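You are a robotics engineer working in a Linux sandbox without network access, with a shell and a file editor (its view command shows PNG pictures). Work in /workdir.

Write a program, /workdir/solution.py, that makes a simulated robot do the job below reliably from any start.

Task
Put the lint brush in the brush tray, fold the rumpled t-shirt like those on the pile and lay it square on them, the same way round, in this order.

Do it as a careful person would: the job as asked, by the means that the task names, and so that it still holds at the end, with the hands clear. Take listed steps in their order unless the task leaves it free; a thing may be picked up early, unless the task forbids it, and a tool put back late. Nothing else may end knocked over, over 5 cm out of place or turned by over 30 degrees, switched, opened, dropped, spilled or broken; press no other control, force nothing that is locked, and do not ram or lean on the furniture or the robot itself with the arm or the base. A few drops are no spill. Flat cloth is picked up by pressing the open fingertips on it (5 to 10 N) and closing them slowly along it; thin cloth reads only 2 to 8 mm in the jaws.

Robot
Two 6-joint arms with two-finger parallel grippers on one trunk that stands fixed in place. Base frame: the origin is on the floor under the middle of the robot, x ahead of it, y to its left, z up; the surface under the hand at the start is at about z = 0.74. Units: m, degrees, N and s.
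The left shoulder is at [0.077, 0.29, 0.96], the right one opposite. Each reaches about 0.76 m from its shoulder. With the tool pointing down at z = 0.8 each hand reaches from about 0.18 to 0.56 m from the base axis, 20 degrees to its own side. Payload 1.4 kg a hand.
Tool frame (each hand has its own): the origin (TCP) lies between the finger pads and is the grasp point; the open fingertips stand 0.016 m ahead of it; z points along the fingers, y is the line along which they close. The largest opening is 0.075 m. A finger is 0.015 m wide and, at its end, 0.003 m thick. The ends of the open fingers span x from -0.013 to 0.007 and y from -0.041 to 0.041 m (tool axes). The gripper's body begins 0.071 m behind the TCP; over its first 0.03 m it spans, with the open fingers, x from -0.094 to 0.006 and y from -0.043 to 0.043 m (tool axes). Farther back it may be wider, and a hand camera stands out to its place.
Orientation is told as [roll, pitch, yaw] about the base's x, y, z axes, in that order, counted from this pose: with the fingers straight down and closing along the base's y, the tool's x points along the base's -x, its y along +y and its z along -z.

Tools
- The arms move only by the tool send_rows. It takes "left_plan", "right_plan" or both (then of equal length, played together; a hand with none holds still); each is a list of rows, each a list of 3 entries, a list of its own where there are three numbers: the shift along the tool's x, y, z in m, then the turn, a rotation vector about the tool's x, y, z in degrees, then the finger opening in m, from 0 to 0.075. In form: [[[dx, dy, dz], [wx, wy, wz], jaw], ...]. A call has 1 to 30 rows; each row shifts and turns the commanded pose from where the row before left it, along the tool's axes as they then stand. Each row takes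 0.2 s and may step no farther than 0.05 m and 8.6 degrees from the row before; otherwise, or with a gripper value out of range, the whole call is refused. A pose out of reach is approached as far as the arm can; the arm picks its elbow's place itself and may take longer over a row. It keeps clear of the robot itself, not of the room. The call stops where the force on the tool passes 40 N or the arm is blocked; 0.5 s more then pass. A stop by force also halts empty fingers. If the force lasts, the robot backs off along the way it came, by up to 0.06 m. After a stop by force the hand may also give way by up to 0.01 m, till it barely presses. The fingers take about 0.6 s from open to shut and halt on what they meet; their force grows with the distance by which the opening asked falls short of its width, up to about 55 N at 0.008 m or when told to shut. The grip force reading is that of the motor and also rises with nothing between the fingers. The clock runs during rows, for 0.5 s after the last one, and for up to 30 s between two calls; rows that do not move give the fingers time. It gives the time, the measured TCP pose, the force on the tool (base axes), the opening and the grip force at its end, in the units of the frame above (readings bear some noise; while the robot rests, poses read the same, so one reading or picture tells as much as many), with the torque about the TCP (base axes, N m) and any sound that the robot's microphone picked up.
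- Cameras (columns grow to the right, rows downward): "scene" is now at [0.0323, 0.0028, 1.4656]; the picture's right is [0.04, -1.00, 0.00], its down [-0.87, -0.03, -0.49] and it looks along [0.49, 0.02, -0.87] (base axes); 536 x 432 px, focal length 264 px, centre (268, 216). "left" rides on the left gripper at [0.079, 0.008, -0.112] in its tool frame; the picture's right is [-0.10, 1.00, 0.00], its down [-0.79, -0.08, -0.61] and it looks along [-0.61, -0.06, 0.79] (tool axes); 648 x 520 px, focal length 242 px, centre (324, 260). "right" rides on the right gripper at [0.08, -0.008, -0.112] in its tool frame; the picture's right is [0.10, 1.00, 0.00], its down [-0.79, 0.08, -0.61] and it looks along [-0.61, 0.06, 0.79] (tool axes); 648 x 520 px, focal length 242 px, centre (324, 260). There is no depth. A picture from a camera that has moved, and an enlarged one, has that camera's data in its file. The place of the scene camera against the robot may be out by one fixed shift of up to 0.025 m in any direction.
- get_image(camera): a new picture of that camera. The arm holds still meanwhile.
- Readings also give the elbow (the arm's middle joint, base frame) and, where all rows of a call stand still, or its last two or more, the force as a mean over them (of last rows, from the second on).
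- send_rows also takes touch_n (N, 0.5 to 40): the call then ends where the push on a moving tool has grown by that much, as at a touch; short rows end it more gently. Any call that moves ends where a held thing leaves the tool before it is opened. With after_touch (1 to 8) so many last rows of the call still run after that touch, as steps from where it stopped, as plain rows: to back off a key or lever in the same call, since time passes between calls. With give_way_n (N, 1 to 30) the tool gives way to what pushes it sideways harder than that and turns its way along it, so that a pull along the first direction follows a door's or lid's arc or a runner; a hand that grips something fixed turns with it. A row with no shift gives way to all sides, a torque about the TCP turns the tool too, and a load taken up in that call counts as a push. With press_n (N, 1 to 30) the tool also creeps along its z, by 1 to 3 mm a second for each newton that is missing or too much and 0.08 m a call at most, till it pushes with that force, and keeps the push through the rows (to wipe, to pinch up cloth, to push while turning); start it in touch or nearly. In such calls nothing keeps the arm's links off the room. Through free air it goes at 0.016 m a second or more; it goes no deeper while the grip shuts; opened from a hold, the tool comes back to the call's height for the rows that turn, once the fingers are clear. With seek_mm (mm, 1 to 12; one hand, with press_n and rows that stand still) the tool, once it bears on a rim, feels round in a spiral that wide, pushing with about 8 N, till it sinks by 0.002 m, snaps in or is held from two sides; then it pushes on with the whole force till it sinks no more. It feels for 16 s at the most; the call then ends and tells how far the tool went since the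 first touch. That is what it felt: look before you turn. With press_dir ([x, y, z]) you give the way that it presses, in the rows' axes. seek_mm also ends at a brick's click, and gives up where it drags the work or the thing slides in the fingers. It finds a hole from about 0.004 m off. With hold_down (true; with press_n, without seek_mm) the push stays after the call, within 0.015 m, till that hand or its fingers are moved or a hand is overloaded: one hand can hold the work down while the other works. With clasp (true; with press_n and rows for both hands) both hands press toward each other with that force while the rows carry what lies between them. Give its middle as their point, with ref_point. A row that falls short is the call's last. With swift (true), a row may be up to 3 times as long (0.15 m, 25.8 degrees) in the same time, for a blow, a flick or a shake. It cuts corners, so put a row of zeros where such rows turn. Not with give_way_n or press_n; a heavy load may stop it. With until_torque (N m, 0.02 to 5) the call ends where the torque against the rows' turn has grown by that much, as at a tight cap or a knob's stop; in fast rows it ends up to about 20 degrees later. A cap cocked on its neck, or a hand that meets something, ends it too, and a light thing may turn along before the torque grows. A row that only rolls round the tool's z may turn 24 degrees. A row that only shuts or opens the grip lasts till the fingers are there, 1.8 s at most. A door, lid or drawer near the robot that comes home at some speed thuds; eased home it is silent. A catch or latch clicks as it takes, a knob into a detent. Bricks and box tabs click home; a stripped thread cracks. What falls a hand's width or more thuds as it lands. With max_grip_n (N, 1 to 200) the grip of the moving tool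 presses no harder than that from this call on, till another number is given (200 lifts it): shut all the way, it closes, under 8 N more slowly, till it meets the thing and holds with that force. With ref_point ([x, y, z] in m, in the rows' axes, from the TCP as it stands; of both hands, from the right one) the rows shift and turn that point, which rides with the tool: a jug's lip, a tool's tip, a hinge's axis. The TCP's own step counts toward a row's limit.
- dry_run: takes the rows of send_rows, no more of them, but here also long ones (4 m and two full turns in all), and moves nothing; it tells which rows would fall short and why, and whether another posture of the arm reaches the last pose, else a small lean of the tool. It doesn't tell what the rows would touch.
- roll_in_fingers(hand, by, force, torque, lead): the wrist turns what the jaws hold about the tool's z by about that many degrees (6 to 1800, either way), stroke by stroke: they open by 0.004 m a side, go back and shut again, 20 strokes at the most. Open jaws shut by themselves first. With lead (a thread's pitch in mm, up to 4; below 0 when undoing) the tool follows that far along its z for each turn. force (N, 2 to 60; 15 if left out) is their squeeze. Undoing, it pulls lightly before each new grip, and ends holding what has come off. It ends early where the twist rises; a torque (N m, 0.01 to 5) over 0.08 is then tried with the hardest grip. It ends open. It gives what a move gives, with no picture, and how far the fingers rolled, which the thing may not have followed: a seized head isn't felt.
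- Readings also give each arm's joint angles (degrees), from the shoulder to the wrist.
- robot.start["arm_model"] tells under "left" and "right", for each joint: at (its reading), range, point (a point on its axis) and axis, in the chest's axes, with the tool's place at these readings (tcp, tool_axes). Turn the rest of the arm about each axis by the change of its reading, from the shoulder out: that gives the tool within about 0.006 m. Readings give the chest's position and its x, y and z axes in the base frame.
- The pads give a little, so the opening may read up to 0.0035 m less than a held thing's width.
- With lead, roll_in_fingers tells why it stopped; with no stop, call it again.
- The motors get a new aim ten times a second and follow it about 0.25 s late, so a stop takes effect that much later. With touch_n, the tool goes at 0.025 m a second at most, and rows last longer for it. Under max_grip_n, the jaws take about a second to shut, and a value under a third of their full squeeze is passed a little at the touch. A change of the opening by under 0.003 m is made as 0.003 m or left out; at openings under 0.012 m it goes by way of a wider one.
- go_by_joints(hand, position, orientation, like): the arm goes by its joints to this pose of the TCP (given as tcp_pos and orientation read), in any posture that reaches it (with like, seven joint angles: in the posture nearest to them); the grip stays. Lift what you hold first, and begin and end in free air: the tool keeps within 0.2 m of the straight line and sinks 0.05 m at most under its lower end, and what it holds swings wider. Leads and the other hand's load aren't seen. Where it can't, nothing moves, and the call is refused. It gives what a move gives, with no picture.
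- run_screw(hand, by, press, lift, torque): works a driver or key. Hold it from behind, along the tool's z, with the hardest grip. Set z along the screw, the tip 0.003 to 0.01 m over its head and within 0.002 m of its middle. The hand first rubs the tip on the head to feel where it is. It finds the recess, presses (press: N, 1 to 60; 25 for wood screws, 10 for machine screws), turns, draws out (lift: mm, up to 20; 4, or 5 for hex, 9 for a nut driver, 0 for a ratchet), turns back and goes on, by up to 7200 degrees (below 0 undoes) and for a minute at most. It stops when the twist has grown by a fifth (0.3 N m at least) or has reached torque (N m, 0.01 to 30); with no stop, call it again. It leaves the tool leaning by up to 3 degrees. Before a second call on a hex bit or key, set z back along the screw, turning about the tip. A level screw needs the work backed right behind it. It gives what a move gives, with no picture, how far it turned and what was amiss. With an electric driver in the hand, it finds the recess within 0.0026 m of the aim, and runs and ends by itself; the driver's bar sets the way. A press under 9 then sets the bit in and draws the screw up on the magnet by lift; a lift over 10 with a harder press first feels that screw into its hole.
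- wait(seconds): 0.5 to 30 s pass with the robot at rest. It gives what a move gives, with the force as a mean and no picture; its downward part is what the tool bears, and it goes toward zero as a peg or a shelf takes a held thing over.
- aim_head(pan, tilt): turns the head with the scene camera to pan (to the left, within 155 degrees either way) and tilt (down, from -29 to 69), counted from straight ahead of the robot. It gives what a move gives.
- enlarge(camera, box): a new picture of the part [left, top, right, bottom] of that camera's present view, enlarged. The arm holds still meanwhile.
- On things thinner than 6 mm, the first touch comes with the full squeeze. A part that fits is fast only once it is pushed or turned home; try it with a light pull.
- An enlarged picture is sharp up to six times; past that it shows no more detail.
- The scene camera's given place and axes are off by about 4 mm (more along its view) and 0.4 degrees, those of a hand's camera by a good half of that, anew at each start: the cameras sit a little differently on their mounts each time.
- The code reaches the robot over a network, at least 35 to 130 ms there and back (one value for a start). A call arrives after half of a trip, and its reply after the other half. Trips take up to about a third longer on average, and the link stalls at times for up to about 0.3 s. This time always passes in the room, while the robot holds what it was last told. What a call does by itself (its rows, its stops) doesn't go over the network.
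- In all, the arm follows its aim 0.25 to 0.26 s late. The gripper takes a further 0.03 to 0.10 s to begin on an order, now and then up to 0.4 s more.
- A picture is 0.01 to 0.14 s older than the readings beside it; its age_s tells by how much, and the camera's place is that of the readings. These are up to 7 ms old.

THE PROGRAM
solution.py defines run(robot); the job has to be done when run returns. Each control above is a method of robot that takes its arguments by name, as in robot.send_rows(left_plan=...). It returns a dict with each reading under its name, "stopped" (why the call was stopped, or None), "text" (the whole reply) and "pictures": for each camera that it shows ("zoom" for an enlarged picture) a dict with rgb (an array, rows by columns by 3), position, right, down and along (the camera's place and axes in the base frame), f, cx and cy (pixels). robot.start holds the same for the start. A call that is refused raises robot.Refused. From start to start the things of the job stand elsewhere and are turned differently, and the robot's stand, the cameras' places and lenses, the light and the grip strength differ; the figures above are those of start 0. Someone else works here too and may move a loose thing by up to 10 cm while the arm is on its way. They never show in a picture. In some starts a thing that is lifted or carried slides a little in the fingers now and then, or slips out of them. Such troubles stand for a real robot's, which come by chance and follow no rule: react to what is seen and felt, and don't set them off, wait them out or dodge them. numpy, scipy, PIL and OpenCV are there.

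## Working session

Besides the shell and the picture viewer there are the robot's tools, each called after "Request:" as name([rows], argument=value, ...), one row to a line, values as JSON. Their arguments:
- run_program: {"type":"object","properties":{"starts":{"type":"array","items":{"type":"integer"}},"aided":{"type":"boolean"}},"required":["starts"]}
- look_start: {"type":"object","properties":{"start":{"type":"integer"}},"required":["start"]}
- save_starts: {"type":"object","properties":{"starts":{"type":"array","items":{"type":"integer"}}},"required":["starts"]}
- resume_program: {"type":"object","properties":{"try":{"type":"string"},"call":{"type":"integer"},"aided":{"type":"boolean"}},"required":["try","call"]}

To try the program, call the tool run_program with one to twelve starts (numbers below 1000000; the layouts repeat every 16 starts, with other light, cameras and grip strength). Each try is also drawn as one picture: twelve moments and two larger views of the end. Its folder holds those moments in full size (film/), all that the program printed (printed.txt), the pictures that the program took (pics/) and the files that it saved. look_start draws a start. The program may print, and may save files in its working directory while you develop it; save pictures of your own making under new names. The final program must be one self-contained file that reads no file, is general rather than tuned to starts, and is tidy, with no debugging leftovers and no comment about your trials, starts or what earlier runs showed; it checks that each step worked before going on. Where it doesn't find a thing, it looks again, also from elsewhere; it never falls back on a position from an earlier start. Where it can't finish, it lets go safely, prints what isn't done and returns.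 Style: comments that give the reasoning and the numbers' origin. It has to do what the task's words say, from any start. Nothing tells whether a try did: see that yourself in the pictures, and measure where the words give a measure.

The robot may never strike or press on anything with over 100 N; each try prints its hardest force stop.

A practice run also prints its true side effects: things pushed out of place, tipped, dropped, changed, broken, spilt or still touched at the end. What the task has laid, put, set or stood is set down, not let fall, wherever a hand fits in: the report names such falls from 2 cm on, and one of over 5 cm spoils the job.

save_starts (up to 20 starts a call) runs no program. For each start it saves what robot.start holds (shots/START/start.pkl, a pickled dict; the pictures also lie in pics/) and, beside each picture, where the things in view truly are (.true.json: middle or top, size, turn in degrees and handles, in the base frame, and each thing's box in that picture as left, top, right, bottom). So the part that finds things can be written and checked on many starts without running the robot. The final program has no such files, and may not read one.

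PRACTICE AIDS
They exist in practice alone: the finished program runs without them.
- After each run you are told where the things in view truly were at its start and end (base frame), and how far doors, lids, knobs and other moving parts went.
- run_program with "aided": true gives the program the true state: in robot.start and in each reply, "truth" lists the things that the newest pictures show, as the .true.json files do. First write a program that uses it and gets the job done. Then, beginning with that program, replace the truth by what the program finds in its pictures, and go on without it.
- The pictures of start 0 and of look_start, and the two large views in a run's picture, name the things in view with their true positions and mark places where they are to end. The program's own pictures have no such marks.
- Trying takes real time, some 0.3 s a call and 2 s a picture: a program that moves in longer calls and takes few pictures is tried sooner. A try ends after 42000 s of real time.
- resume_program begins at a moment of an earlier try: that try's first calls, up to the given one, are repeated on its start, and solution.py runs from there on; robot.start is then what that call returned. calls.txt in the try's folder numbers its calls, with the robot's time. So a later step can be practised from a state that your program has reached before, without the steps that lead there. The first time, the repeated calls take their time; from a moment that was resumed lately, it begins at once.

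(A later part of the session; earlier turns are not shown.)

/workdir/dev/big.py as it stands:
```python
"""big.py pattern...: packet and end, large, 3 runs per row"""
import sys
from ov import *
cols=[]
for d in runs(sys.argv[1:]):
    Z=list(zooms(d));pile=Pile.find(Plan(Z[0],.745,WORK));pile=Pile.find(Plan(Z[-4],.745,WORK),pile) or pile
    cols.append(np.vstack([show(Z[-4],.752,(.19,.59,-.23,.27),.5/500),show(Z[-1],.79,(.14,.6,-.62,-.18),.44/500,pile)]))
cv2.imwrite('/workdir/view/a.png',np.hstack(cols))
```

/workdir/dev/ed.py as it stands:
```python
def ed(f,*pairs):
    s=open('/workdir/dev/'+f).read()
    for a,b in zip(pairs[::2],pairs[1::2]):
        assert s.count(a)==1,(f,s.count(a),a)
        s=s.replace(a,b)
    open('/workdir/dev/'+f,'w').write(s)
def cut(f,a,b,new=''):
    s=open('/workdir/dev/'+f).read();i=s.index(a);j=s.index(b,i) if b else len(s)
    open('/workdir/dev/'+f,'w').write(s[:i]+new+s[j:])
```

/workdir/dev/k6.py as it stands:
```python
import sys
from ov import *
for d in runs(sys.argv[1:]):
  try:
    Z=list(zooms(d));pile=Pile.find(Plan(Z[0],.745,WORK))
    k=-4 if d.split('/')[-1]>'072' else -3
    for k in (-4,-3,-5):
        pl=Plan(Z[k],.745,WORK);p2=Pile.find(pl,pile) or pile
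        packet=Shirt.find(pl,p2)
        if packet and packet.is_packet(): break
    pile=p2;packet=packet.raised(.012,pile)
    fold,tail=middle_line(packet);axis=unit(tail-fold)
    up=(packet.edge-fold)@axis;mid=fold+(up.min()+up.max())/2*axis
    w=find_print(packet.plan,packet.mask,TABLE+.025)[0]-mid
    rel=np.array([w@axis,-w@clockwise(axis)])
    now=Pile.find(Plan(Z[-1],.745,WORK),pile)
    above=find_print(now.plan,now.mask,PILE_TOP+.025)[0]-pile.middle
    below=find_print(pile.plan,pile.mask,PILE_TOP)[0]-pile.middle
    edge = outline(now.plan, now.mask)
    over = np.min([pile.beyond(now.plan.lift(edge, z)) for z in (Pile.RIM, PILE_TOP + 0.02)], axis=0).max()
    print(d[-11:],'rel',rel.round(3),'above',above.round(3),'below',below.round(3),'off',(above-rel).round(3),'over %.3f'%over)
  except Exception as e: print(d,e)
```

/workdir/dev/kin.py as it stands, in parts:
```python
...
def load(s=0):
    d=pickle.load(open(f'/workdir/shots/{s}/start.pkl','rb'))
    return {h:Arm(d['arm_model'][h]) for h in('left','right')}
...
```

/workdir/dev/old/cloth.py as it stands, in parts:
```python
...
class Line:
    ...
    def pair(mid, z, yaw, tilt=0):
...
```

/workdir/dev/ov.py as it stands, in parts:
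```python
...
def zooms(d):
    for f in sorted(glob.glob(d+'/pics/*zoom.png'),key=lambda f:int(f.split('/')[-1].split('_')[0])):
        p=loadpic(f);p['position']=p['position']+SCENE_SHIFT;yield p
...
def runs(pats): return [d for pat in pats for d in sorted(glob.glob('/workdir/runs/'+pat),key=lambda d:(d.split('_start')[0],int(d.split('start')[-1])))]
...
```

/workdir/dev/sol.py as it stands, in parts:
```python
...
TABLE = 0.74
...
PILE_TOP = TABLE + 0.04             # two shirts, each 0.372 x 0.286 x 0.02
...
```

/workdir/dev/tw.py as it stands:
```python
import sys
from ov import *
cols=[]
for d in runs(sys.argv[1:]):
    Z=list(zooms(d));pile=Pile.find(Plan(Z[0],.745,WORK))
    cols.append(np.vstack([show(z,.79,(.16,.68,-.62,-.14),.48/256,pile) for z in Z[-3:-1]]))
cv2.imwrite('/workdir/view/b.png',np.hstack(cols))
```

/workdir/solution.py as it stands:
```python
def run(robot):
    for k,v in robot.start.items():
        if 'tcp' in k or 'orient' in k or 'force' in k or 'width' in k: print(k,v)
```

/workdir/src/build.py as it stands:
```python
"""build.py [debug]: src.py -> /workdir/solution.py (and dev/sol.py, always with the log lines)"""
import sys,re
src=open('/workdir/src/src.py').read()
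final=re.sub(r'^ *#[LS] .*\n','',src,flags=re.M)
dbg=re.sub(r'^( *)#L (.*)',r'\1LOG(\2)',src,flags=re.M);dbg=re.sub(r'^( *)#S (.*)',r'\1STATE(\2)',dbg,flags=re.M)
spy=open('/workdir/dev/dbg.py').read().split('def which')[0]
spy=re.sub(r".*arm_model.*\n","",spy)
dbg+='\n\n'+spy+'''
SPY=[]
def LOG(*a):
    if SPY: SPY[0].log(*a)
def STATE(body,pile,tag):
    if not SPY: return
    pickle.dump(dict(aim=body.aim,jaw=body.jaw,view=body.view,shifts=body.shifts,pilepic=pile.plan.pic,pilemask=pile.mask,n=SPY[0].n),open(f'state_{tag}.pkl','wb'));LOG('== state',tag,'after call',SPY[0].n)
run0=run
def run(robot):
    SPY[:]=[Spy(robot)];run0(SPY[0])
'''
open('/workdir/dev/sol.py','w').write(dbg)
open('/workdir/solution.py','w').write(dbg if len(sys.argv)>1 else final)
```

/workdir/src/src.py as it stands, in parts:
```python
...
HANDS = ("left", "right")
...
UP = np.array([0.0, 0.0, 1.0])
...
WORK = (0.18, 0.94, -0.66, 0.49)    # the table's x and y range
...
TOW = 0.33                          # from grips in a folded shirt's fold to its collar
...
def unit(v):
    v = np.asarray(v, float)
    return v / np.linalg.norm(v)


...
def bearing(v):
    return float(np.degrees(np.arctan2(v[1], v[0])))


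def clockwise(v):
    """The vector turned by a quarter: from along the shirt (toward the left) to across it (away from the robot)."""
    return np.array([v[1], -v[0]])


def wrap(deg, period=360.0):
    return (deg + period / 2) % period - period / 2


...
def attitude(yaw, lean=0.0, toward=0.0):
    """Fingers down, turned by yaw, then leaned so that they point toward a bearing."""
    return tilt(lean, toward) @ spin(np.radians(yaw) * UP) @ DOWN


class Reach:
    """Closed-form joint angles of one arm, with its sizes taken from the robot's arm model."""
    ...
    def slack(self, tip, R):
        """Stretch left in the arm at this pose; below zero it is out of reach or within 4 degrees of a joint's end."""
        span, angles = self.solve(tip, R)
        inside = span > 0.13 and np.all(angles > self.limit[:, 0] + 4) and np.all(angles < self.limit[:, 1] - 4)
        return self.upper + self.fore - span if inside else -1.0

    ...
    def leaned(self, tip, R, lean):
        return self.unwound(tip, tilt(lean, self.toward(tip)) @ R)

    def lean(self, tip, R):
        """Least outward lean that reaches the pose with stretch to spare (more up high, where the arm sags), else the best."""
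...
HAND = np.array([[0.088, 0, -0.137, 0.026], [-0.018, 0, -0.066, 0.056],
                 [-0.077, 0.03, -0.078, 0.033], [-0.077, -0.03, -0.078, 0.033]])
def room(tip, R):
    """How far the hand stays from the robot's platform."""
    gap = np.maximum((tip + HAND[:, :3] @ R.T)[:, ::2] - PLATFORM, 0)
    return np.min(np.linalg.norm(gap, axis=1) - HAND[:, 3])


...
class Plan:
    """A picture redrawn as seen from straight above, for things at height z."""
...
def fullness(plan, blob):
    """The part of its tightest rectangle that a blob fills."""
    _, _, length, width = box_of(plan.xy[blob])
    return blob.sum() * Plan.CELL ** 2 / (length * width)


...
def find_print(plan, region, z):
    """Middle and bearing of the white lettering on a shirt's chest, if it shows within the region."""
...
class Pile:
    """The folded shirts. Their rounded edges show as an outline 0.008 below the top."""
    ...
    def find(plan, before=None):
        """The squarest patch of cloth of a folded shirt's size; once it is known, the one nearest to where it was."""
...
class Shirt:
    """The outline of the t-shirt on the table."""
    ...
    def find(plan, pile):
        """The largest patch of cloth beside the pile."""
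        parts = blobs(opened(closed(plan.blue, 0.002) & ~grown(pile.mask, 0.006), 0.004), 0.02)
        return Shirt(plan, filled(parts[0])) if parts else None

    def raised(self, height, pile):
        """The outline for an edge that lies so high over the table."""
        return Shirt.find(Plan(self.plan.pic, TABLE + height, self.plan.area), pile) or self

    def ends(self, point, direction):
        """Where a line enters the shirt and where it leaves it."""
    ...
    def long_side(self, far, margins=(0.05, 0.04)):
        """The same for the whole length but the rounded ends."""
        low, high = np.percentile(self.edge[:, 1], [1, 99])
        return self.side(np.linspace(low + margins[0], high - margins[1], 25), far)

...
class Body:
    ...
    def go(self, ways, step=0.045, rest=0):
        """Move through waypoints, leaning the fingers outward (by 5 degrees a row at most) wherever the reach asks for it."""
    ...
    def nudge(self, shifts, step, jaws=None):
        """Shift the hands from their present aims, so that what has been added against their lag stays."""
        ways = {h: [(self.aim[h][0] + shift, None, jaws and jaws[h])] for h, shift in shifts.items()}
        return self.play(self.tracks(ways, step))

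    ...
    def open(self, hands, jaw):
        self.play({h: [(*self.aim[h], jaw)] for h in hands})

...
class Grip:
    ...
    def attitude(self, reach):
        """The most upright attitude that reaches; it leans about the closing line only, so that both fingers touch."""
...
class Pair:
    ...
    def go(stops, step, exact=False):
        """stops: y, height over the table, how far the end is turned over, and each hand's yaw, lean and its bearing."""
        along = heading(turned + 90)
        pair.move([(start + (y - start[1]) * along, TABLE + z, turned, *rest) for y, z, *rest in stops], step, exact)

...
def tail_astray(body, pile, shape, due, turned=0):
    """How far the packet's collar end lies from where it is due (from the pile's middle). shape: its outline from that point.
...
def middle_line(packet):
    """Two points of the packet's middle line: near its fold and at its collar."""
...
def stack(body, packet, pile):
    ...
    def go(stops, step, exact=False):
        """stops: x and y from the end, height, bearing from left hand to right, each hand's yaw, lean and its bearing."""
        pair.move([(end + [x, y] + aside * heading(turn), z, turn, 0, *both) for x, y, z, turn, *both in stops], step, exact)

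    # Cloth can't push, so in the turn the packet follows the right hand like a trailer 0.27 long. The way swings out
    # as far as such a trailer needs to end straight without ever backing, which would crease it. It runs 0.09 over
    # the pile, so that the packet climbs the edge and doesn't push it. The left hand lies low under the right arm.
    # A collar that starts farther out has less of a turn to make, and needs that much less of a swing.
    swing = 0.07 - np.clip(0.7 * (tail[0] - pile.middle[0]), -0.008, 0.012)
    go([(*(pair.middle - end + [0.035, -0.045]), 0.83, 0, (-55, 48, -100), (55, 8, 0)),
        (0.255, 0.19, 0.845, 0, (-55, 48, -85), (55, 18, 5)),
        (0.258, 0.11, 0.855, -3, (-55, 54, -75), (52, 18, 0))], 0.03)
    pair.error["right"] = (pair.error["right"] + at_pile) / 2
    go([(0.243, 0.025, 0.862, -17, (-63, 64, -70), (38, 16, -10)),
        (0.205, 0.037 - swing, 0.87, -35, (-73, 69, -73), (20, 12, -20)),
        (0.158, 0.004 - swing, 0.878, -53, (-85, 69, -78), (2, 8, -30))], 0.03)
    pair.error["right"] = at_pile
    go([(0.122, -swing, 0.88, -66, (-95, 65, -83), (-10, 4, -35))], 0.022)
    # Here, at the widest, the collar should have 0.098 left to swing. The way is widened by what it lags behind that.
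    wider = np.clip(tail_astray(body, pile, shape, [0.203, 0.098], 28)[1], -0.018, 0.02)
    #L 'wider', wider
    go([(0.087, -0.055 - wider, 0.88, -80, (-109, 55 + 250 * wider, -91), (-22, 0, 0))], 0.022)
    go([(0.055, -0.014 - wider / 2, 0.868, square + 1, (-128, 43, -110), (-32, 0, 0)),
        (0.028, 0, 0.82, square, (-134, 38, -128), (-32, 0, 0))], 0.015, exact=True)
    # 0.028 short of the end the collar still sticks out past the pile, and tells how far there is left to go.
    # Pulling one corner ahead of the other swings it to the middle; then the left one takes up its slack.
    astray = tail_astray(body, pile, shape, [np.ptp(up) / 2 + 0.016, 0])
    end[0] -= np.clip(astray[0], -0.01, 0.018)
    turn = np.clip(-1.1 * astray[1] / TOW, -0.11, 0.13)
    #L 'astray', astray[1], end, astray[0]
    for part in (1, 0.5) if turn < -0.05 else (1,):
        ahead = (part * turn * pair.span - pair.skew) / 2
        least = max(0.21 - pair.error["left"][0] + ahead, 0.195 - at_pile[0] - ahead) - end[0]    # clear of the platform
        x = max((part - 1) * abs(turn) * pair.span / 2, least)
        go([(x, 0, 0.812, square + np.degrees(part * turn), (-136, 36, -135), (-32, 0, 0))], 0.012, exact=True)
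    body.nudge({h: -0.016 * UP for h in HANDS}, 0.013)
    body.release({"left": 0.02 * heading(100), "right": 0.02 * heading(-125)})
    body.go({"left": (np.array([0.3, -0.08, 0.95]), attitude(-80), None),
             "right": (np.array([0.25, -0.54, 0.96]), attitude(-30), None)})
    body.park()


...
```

```bash
cd /workdir; python3 src/build.py; cd dev; cat > k9.py <<'E'
import sys
from ov import *
S=[];P=[];F=[]
for d in runs(sys.argv[1:]):
    Z=list(zooms(d));pile=Pile.find(Plan(Z[0],.745,WORK))
    st=Shirt.find(Plan(Z[-7],.745,WORK),pile)
    near,axis=st.long_side(False);ac=clockwise(axis);up=st.edge@axis
    s=[np.ptp(np.array(st.ends(u*axis,ac))@ac) for u in np.linspace(up.max()-.03,up.min()+.07,7)]
    packet=Shirt.find(Plan(Z[-4],.745,WORK),pile).raised(.014,pile)
    fold,tail=middle_line(packet);axis=unit(tail-fold);ac=clockwise(axis);up=packet.edge@axis
    p=[np.ptp(np.array(packet.ends(u*axis,ac))@ac) for u in np.linspace(up.max()-.06,up.min()+.04,6)]
    S.append(s);P.append(p)
    print(d[-11:],'strip',(np.array(s)*1000).round().astype(int),'packet',(np.array(p)*1000).round().astype(int),'box %.3f %.3f full %.2f'%(packet.length,packet.width,fullness(packet.plan,packet.mask)),'pile %.3f %.3f'%(pile.length,pile.width))
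print(np.mean(S,0).round(3),np.mean(P,0).round(3))
E
python3 k9.py '072*' '073*'; python3 -c "
import json;d=json.load(open('/workdir/shots/0/pics/000_scene.true.json'));print(json.dumps(d)[:1800])"; python3 big.py 073_start68 073_start66 073_start71
```

```text
072_start60 strip [245 269 271 273 270 267 259] packet [255 270 280 284 280 277] box 0.363 0.285 full 0.91 pile 0.354 0.283
072_start61 strip [247 269 281 287 285 279 271] packet [270 275 282 292 283 288] box 0.381 0.292 full 0.91 pile 0.356 0.283
072_start62 strip [243 265 281 279 277 275 263] packet [278 300 288 294 289 294] box 0.376 0.306 full 0.88 pile 0.357 0.285
072_start63 strip [261 275 281 281 273 269 263] packet [280 296 298 292 284 288] box 0.374 0.300 full 0.92 pile 0.350 0.283
072_start64 strip [241 265 273 273 269 269 259] packet [265 276 277 283 284 287] box 0.362 0.288 full 0.92 pile 0.358 0.285
072_start65 strip [215 249 267 271 267 267 257] packet [260 259 268 274 270 273] box 0.364 0.275 full 0.93 pile 0.359 0.287
073_start66 strip [263 279 281 275 271 271 263] packet [271 284 294 290 287 289] box 0.378 0.294 full 0.90 pile 0.350 0.281
073_start67 strip [225 265 274 274 270 267 256] packet [265 267 287 289 285 287] box 0.365 0.290 full 0.90 pile 0.359 0.285
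073_start68 strip [229 253 275 285 285 283 277] packet [280 299 289 296 300 301] box 0.353 0.302 full 0.92 pile 0.354 0.281
073_start69 strip [271 271 271 266 261 259 253] packet [242 270 274 278 279 278] box 0.374 0.280 full 0.91 pile 0.356 0.283
073_start70 strip [252 265 277 288 279 280 271] packet [276 274 281 288 288 286] box 0.378 0.290 full 0.92 pile 0.356 0.283
073_start71 strip [238 257 271 277 276 273 265] packet [264 275 279 282 280 285] box 0.386 0.286 full 0.91 pile 0.356 0.283
[0.244 0.265 0.275 0.277 0.274 0.272 0.263] [0.267 0.279 0.283 0.287 0.284 0.286]
{"time_s": 0.0, "things": [{"name": "lint brush", "centre": [0.439, 0.333, 0.752], "size": [0.185, 0.048, 0.025], "yaw": -24.0, "tilt": 0, "foot_top_z": [0.74, 0.765], "box": [142, 184, 179, 236]}, {"name": "brush tray", "top": [0.726, -0.392, 0.744], "size": [0.25, 0.1], "yaw": -59.0}, {"name": "cleanroom t-shirt", "centre": [0.451, -0.041, 0.754], "corners": [[0.212, 0.164, 0.742], [0.196, -0.188, 0.774], [0.568, -0.246, 0.744], [0.594, 0.231, 0.747]], "top_z": 0.792, "own_corners": [[0.212, 0.164, 0.742], [0.201, -0.19, 0.764], [0.577, -0.237, 0.743], [0.594, 0.231, 0.747]], "lies_open": 0.44, "neck": [0.597, -0.049, 0.77], "box": [206, 162, 351, 294]}, {"name": "folded cleanroom t-shirt", "centre": [0.367, -0.396, 0.769], "size": [0.286, 0.372, 0.02], "yaw": -89.0, "tilt": 0, "foot_top_z": [0.76, 0.779], "box": [356, 184, 484, 301]}, {"name": "folded cleanroom t-shirt", "centre": [0.385, -0.403, 0.749], "size": [0.286, 0.372, 0.02], "yaw": -91.0, "tilt": 0, "foot_top_z": [0.736, 0.762], "box": [360, 222, 477, 301]}]}
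```

View /workdir/view/a.png

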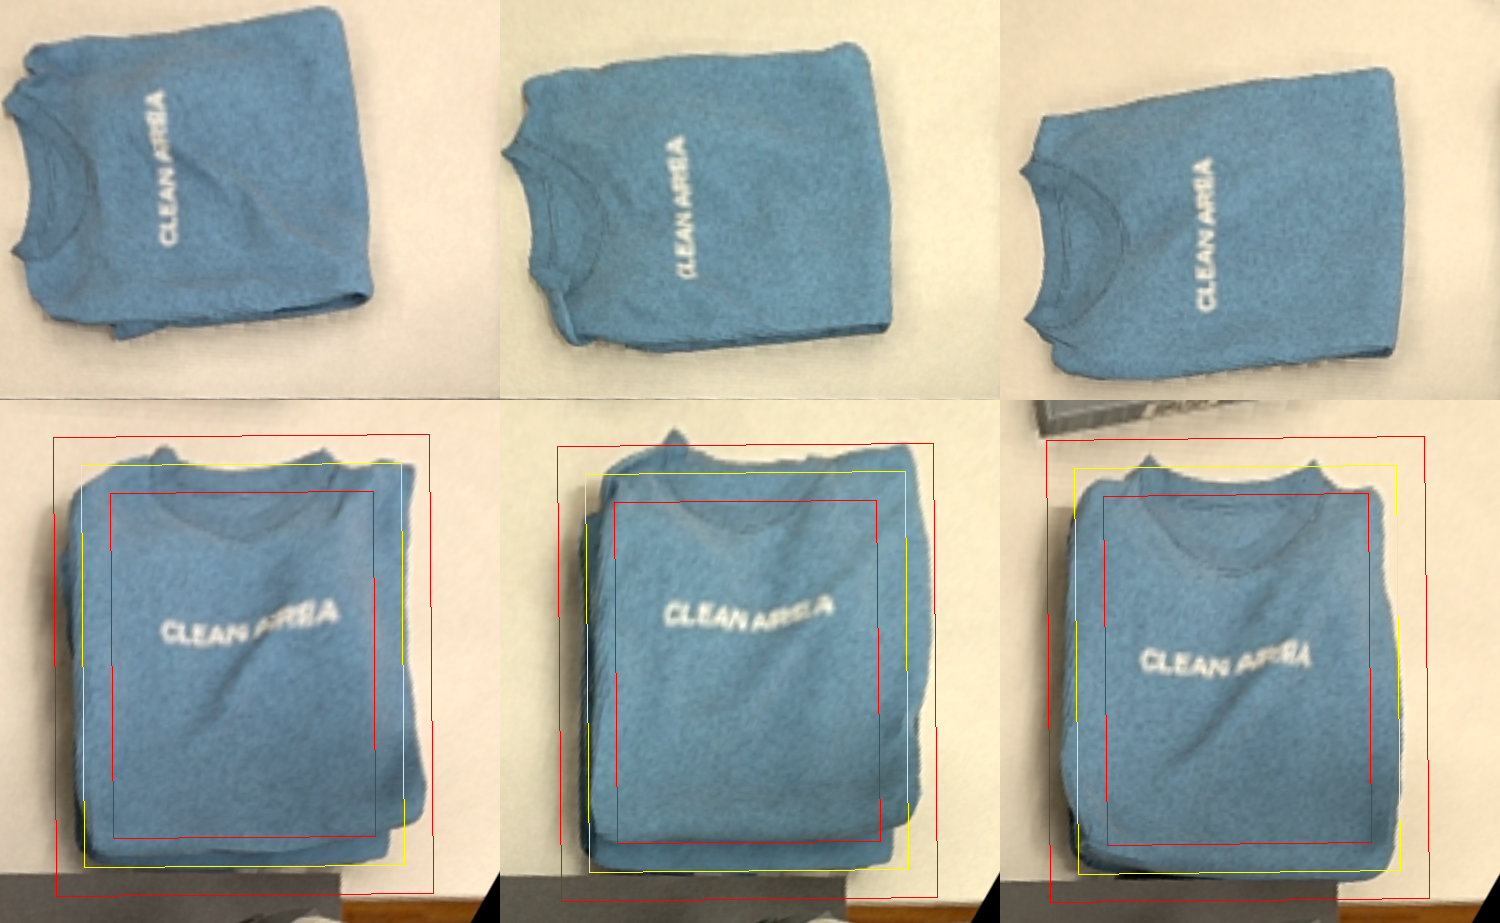

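```bash
cd /workdir/dev; cat > k10.py <<'E'
import sys
from ov import *
class B:
    def __init__(s,p): s.p=p
    def look(s,area): return Plan(s.p,TABLE+.005,area)
for d in runs(sys.argv[1:]):
    Z=list(zooms(d));pile=Pile.find(Plan(Z[0],.745,WORK))
    pl=Plan(Z[-4],.745,WORK);pile=Pile.find(pl,pile) or pile
    packet=Shirt.find(pl,pile).raised(.012,pile)
    fold,tail=middle_line(packet);axis=unit(tail-fold)
    shape=(packet.edge-tail)@np.c_[axis,-clockwise(axis)];shape[:,0]-=shape[:,0].max()
    L=np.ptp(packet.edge@axis)
    a=tail_astray(B(Z[-3]),pile,shape,[.203,.098],28)
    b=tail_astray(B(Z[-2]),pile,shape,[L/2+.016,0])
    c=tail_astray(B(Z[-1]),pile,shape,[L/2,0])
    now=Pile.find(Plan(Z[-1],.745,WORK),pile)
    w=find_print(now.plan,now.mask,PILE_TOP+.025);w0=find_print(packet.plan,packet.mask,TABLE+.025)
    # fold edge's skew in the packet
    ac=clockwise(axis);e=[packet.ends(fold+s*ac,axis)[0]@axis for s in (-.1,.1)]
    print(d[-7:],'wide',a.round(3),'last',b.round(3),'end',c.round(3),'print tilt %.1f -> %.1f'%(wrap(w0[1]-bearing(ac),180),wrap(w[1]-90,180)),'fold skew %.3f'%(e[1]-e[0]),'pile y %.3f'%pile.middle[1])
E
python3 k10.py '072*' '073*'; grep -h "top edge" -o ../runs/072_start60/* 2>/dev/null | head -2
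```

```text
start60 wide [ 0.016 -0.021] last [ 0.008 -0.039] end [ 0.02  -0.018] print tilt -1.2 -> 5.1 fold skew -0.008 pile y -0.399
start61 wide [ 0.004 -0.003] last [-0.004 -0.006] end [0.016 0.012] print tilt -1.8 -> 1.9 fold skew -0.004 pile y -0.398
start62 wide [ 0.016 -0.018] last [ 0.008 -0.018] end [ 0.008 -0.012] print tilt -2.7 -> 1.7 fold skew -0.011 pile y -0.391
start63 wide [-0.004 -0.006] last [ 0.    -0.003] end [ 0.008 -0.006] print tilt -4.6 -> -5.1 fold skew -0.008 pile y -0.399
start64 wide [ 0.016 -0.024] last [ 0.012 -0.033] end [ 0.008 -0.015] print tilt -1.7 -> 7.6 fold skew -0.009 pile y -0.395
start65 wide [ 0.004 -0.015] last [0.012 0.003] end [ 0.008 -0.006] print tilt -0.3 -> 6.0 fold skew -0.003 pile y -0.393
start66 wide [ 0.032 -0.012] last [ 0.008 -0.033] end [ 0.02 -0.03] print tilt 2.5 -> 2.1 fold skew 0.010 pile y -0.397
start67 wide [ 0.008 -0.003] last [ 0.012 -0.006] end [0.004 0.   ] print tilt -4.4 -> 2.7 fold skew -0.004 pile y -0.394
start68 wide [ 0.016 -0.021] last [ 0.012 -0.021] end [ 0.02  -0.012] print tilt 2.9 -> 9.3 fold skew 0.009 pile y -0.394
start69 wide [ 0.016 -0.003] last [ 0.008 -0.024] end [ 0.008 -0.003] print tilt -1.1 -> 5.3 fold skew 0.002 pile y -0.395
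start70 wide [0.016 0.   ] last [ 0.004 -0.012] end [ 0.02  -0.012] print tilt -0.3 -> 7.2 fold skew -0.001 pile y -0.398
start71 wide [ 0.016 -0.018] last [ 0.004 -0.015] end [-0.004  0.006] print tilt -4.6 -> 4.1 fold skew -0.016 pile y -0.389
```

```bash
cd /workdir/dev; cat > /tmp/e.py <<'E'
from ed import *
cut('../src/src.py',"    go([(0.087, -0.055 - wider","    body.nudge({h: -0.016 * UP for h in HANDS}, 0.013)",
'''    go([(0.087, -0.05 - wider, 0.88, -80, (-109, 54 + 250 * wider, -91), (-22, 0, 0))], 0.022)
    go([(0.055, -0.012 - wider / 2, 0.868, square + 1, (-128, 43, -110), (-32, 0, 0)),
        (0.028, 0, 0.82, square, (-134, 42, -130), (-32, 0, 0))], 0.015, exact=True)
    # 0.028 short of the end the collar still sticks out past the pile, and tells how far there is left to go.
    # Pulling one corner ahead of the other swings it to the middle; then the other hand takes up its slack.
    astray = tail_astray(body, pile, shape, [np.ptp(up) / 2 + 0.016, -0.003])
    end[0] -= np.clip(astray[0], -0.006, 0.018)
    ahead = np.clip(-1.1 * astray[1] / TOW, -0.11, 0.11) * pair.span / 2
    #L 'astray', astray[1], end, astray[0]
    pulls = [np.array([-ahead, ahead])]
    if abs(ahead) > 0.005:
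        pulls.append(np.minimum(pulls[0], 0))
    # Down to x = 0.195 both hands clear the platform: the left one leans away from it, the right one is past its end.
    least = 0.195 - end[0] - np.array([pair.error["left"][0] + pair.skew / 2, at_pile[0] - pair.skew / 2])
    for pull in pulls:
        left, right = np.maximum(pull, least)
        turn = square + np.degrees((right - left) / pair.span)
        go([((left + right) / 2, 0, 0.812, turn, (-136, 45, -140), (-32, 0, 0))], 0.012, exact=True)
''')
ed('../src/src.py','swing = 0.07 - np.clip','swing = 0.066 - np.clip')
E
PYTHONPATH=. python3 /tmp/e.py; cd ..; python3 src/build.py debug; python3 -c "import solution"; cd dev; cat > k8.py <<'E'
import pickle
from sol import *
s=pickle.load(open('/workdir/shots/0/start.pkl','rb'))
r=Reach(s['arm_model']['right'],s['chest position'])
for p in [(.195,-.5,.795),(.205,-.49,.795)]:
    p=np.array(p);R=attitude(-32);print(r.slack(p,R),(p+HAND[:,:3]@R.T).round(3),room(p,R))
r=Reach(s['arm_model']['left'],s['chest position'])
for p in [(.195,-.29,.795),(.22,-.27,.795),(.22,-.32,.795)]:
    p=np.array(p);R=attitude(-136,45,-140);R=r.leaned(p,R,r.lean(p,R));print(r.slack(p,R),(p+HAND[:,:3]@R.T).round(3),room(p,R))
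E
python3 k8.py
```

```text
0.23875039456042385 [[ 0.12  -0.453  0.932]
 [ 0.21  -0.51   0.861]
 [ 0.276 -0.515  0.873]
 [ 0.244 -0.566  0.873]] 0.0022648657308156836
0.24012391121489002 [[ 0.13  -0.443  0.932]
 [ 0.22  -0.5    0.861]
 [ 0.286 -0.505  0.873]
 [ 0.254 -0.556  0.873]] 0.012264865730815665
0.02026676054249632 [[ 0.312 -0.179  0.817]
 [ 0.22  -0.26   0.851]
 [ 0.216 -0.299  0.906]
 [ 0.175 -0.255  0.901]] 0.005717419937581188
0.013149264156967266 [[ 0.337 -0.16   0.822]
 [ 0.245 -0.243  0.853]
 [ 0.241 -0.285  0.906]
 [ 0.201 -0.241  0.903]] 0.02578138397916655
0.01649859921579494 [[ 0.336 -0.206  0.805]
 [ 0.242 -0.282  0.847]
 [ 0.236 -0.312  0.907]
 [ 0.195 -0.269  0.894]] 0.0164995222872919
```

Request:
run_program(starts=[72,73,74,75,76,77])

```text
start 72: the program ran to its end; ended at 357 s after 209 calls; force stops 0; side effects: none; picture: runs/075_start72/film.png
truly, at the start (base frame, m): lint brush middle [0.351, 0.264, 0.752], turned -6.0 degrees; cleanroom t-shirt middle [0.451, -0.041, 0.754], its own corners (two of the hem, then the upper outer ends) [[0.212, 0.164, 0.742], [0.201, -0.19, 0.764], [0.577, -0.237, 0.743], [0.594, 0.231, 0.747]], the middle of its top edge [0.597, -0.049, 0.77], 44% lying open; folded cleanroom t-shirt middle [0.367, -0.396, 0.769], turned -89.0 degrees; folded cleanroom t-shirt middle [0.385, -0.403, 0.749], turned -91.0 degrees
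truly, at the end (base frame, m): lint brush middle [0.745, -0.283, 0.756], turned -85.0 degrees; brush tray top [0.753, -0.282, 0.744], turned -85.0 degrees; cleanroom t-shirt middle [0.355, -0.401, 0.792], its own corners (two of the hem, then the upper outer ends) [[0.46, -0.338, 0.786], [0.452, -0.452, 0.788], [0.382, -0.419, 0.793], [0.477, -0.346, 0.786]], the middle of its top edge [0.56, -0.422, 0.77], 31% lying open; folded cleanroom t-shirt middle [0.367, -0.396, 0.769], turned -89.0 degrees; folded cleanroom t-shirt middle [0.385, -0.403, 0.749], turned -91.0 degrees
The t-shirt lies on the pile: it passes the pile's edges by 1.8 cm and its middle is 1.0 cm off.

start 73: the program ran to its end; ended at 446 s after 255 calls; force stops 0; side effects: none; picture: runs/075_start73/film.png
truly, at the start (base frame, m): lint brush middle [0.404, 0.315, 0.752], turned -45.0 degrees; brush tray top [0.696, -0.401, 0.744], turned -85.0 degrees; cleanroom t-shirt middle [0.451, -0.041, 0.754], its own corners (two of the hem, then the upper outer ends) [[0.212, 0.164, 0.742], [0.201, -0.19, 0.764], [0.577, -0.237, 0.743], [0.594, 0.231, 0.747]], the middle of its top edge [0.597, -0.049, 0.77], 44% lying open; folded cleanroom t-shirt middle [0.367, -0.396, 0.769], turned -89.0 degrees; folded cleanroom t-shirt middle [0.385, -0.403, 0.749], turned -91.0 degrees
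truly, at the end (base frame, m): lint brush middle [0.703, -0.408, 0.756], turned -86.0 degrees; brush tray top [0.696, -0.401, 0.744], turned -85.0 degrees; cleanroom t-shirt middle [0.341, -0.4, 0.794], its own corners (two of the hem, then the upper outer ends) [[0.459, -0.341, 0.788], [0.436, -0.443, 0.789], [0.328, -0.459, 0.794], [0.424, -0.439, 0.808]], the middle of its top edge [0.533, -0.407, 0.781], 28% lying open; folded cleanroom t-shirt middle [0.367, -0.396, 0.769], turned -89.0 degrees; folded cleanroom t-shirt middle [0.385, -0.403, 0.749], turned -91.0 degrees
Trying again: the fingers don't hold the brush's handle.
Trying again: the fingers don't hold the brush's handle.
The t-shirt lies on the pile: it passes the pile's edges by 0.1 cm and its middle is 0.7 cm off.

start 74: the program ran to its end; ended at 346 s after 202 calls; force stops 0; side effects: none; picture: runs/075_start74/film.png
truly, at the start (base frame, m): lint brush middle [0.452, 0.317, 0.752], turned 6.0 degrees; cleanroom t-shirt middle [0.451, -0.041, 0.754], its own corners (two of the hem, then the upper outer ends) [[0.212, 0.164, 0.742], [0.201, -0.19, 0.764], [0.577, -0.237, 0.743], [0.594, 0.231, 0.747]], the middle of its top edge [0.597, -0.049, 0.77], 44% lying open; folded cleanroom t-shirt middle [0.367, -0.396, 0.769], turned -89.0 degrees; folded cleanroom t-shirt middle [0.385, -0.403, 0.749], turned -91.0 degrees
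truly, at the end (base frame, m): lint brush middle [0.715, -0.355, 0.756], turned -99.0 degrees; brush tray top [0.726, -0.359, 0.744], turned -93.0 degrees; cleanroom t-shirt middle [0.339, -0.387, 0.793], its own corners (two of the hem, then the upper outer ends) [[0.443, -0.299, 0.785], [0.422, -0.46, 0.789], [0.358, -0.417, 0.784], [0.382, -0.378, 0.786]], the middle of its top edge [0.537, -0.381, 0.781], 29% lying open; folded cleanroom t-shirt middle [0.367, -0.396, 0.769], turned -89.0 degrees; folded cleanroom t-shirt middle [0.385, -0.403, 0.749], turned -91.0 degrees
The t-shirt lies on the pile: it passes the pile's edges by 1.4 cm and its middle is 1.2 cm off.

start 75: the program ran to its end; ended at 358 s after 204 calls; force stops 0; side effects: none; picture: runs/075_start75/film.png
truly, at the start (base frame, m): lint brush middle [0.47, 0.322, 0.752], turned 12.0 degrees; cleanroom t-shirt middle [0.451, -0.041, 0.754], its own corners (two of the hem, then the upper outer ends) [[0.212, 0.164, 0.742], [0.201, -0.19, 0.764], [0.577, -0.237, 0.743], [0.594, 0.231, 0.747]], the middle of its top edge [0.597, -0.049, 0.77], 44% lying open; folded cleanroom t-shirt middle [0.367, -0.396, 0.769], turned -89.0 degrees; folded cleanroom t-shirt middle [0.385, -0.403, 0.749], turned -91.0 degrees
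truly, at the end (base frame, m): lint brush middle [0.71, -0.343, 0.756], turned -108.0 degrees; brush tray top [0.72, -0.36, 0.744], turned -103.0 degrees; cleanroom t-shirt middle [0.337, -0.398, 0.792], its own corners (two of the hem, then the upper outer ends) [[0.453, -0.336, 0.785], [0.437, -0.49, 0.792], [0.323, -0.413, 0.784], [0.417, -0.442, 0.805]], the middle of its top edge [0.535, -0.411, 0.781], 29% lying open; folded cleanroom t-shirt middle [0.367, -0.396, 0.769], turned -89.0 degrees; folded cleanroom t-shirt middle [0.385, -0.403, 0.749], turned -91.0 degrees
The t-shirt lies on the pile: it passes the pile's edges by 0.5 cm and its middle is 0.5 cm off.

start 76: the program ran to its end; ended at 349 s after 205 calls; force stops 0; side effects: none; picture: runs/075_start76/film.png
truly, at the start (base frame, m): lint brush middle [0.38, 0.317, 0.752], turned -44.0 degrees; brush tray top [0.699, -0.361, 0.744], turned -61.0 degrees; cleanroom t-shirt middle [0.451, -0.041, 0.754], its own corners (two of the hem, then the upper outer ends) [[0.212, 0.164, 0.742], [0.201, -0.19, 0.764], [0.577, -0.237, 0.743], [0.594, 0.231, 0.747]], the middle of its top edge [0.597, -0.049, 0.77], 44% lying open; folded cleanroom t-shirt middle [0.367, -0.396, 0.769], turned -89.0 degrees; folded cleanroom t-shirt middle [0.385, -0.403, 0.749], turned -91.0 degrees; brush tray middle [0.699, -0.361, 0.752], turned -61.0 degrees
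truly, at the end (base frame, m): lint brush middle [0.694, -0.365, 0.756], turned -64.0 degrees; brush tray top [0.699, -0.361, 0.744], turned -61.0 degrees; cleanroom t-shirt middle [0.357, -0.418, 0.793], its own corners (two of the hem, then the upper outer ends) [[0.479, -0.365, 0.785], [0.454, -0.464, 0.791], [0.377, -0.445, 0.784], [0.4, -0.469, 0.817]], the middle of its top edge [0.544, -0.42, 0.781], 27% lying open; folded cleanroom t-shirt middle [0.367, -0.396, 0.769], turned -89.0 degrees; folded cleanroom t-shirt middle [0.385, -0.403, 0.749], turned -91.0 degrees
The t-shirt lies on the pile: it passes the pile's edges by 1.5 cm and its middle is 1.5 cm off.

start 77: the program ran to its end; ended at 370 s after 214 calls; force stops 0; side effects: none; picture: runs/075_start77/film.png
truly, at the start (base frame, m): lint brush middle [0.43, 0.331, 0.752], turned 23.0 degrees; cleanroom t-shirt middle [0.451, -0.041, 0.754], its own corners (two of the hem, then the upper outer ends) [[0.212, 0.164, 0.742], [0.201, -0.19, 0.764], [0.577, -0.237, 0.743], [0.594, 0.231, 0.747]], the middle of its top edge [0.597, -0.049, 0.77], 44% lying open; folded cleanroom t-shirt middle [0.367, -0.396, 0.769], turned -89.0 degrees; folded cleanroom t-shirt middle [0.385, -0.403, 0.749], turned -91.0 degrees
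truly, at the end (base frame, m): lint brush middle [0.698, -0.376, 0.756], turned -74.0 degrees; brush tray top [0.697, -0.381, 0.744], turned -69.0 degrees; cleanroom t-shirt middle [0.349, -0.388, 0.792], its own corners (two of the hem, then the upper outer ends) [[0.452, -0.314, 0.785], [0.437, -0.477, 0.79], [0.355, -0.401, 0.784], [0.441, -0.428, 0.8]], the middle of its top edge [0.547, -0.387, 0.781], 30% lying open; folded cleanroom t-shirt middle [0.367, -0.396, 0.769], turned -89.0 degrees; folded cleanroom t-shirt middle [0.385, -0.403, 0.749], turned -91.0 degrees
The t-shirt lies on the pile: it passes the pile's edges by 1.5 cm and its middle is 1.6 cm off.
```

```bash
cd /workdir/dev; python3 ov.py '075*'; python3 tw.py '075*'; python3 k10.py '075*'; python3 k9.py '075*'; python3 k6.py '075*'
```

```text
start72 wide [0.028 0.006] last [-0.004 -0.03 ] end [ 0.012 -0.027] print tilt -0.6 -> 4.6 fold skew -0.006 pile y -0.395
start73 wide [-0.008  0.009] last [0.   0.03] end [ 0.    -0.009] print tilt -1.8 -> 3.5 fold skew -0.001 pile y -0.392
start74 wide [ 0.008 -0.003] last [0.008 0.006] end [0.008 0.003] print tilt -0.7 -> -12.9 fold skew 0.005 pile y -0.402
start75 wide [0.004 0.006] last [0.    0.006] end [ 0.    -0.012] print tilt -0.5 -> 3.5 fold skew 0.002 pile y -0.387
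start76 wide [ 0.032 -0.018] last [ 0.008 -0.009] end [ 0.02  -0.012] print tilt -2.0 -> 1.2 fold skew -0.007 pile y -0.394
start77 wide [-0.016  0.03 ] last [-0.004  0.033] end [0.012 0.012] print tilt -4.5 -> -0.3 fold skew -0.006 pile y -0.402
075_start72 strip [267 274 277 279 278 275 267] packet [281 288 284 284 282 288] box 0.390 0.292 full 0.93 pile 0.357 0.286
075_start73 strip [230 263 275 275 273 270 253] packet [262 270 269 278 284 280] box 0.368 0.284 full 0.92 pile 0.353 0.281
075_start74 strip [252 266 278 275 269 266 256] packet [259 276 291 302 297 300] box 0.370 0.303 full 0.89 pile 0.358 0.287
075_start75 strip [245 268 273 272 269 265 251] packet [259 272 275 280 279 276] box 0.373 0.284 full 0.91 pile 0.354 0.283
075_start76 strip [229 265 277 281 281 283 273] packet [272 278 284 292 292 288] box 0.358 0.293 full 0.92 pile 0.353 0.281
075_start77 strip [237 269 279 283 279 275 267] packet [272 281 285 289 290 287] box 0.373 0.294 full 0.93 pile 0.357 0.287
[0.243 0.268 0.277 0.278 0.275 0.272 0.261] [0.268 0.278 0.281 0.288 0.287 0.287]
075_start72 rel [ 0.012 -0.006] above [ 0.021 -0.013] below [-0.004  0.003] off [ 0.01  -0.007] over 0.018
075_start73 rel [0.003 0.009] above [-0.003  0.002] below [-0.004  0.003] off [-0.006 -0.007] over 0.001
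075_start74 rel [0.008 0.014] above [0.011 0.026] below [-0.005  0.001] off [0.003 0.012] over 0.014
075_start75 rel [0.001 0.006] above [-0.005  0.004] below [-0.004  0.002] off [-0.005 -0.003] over 0.005
075_start76 rel [-0.006  0.008] above [ 0.006 -0.007] below [-0.004  0.001] off [ 0.013 -0.015] over 0.015
075_start77 rel [0.015 0.012] above [0.015 0.028] below [-0.004  0.002] off [0.    0.016] over 0.015
```

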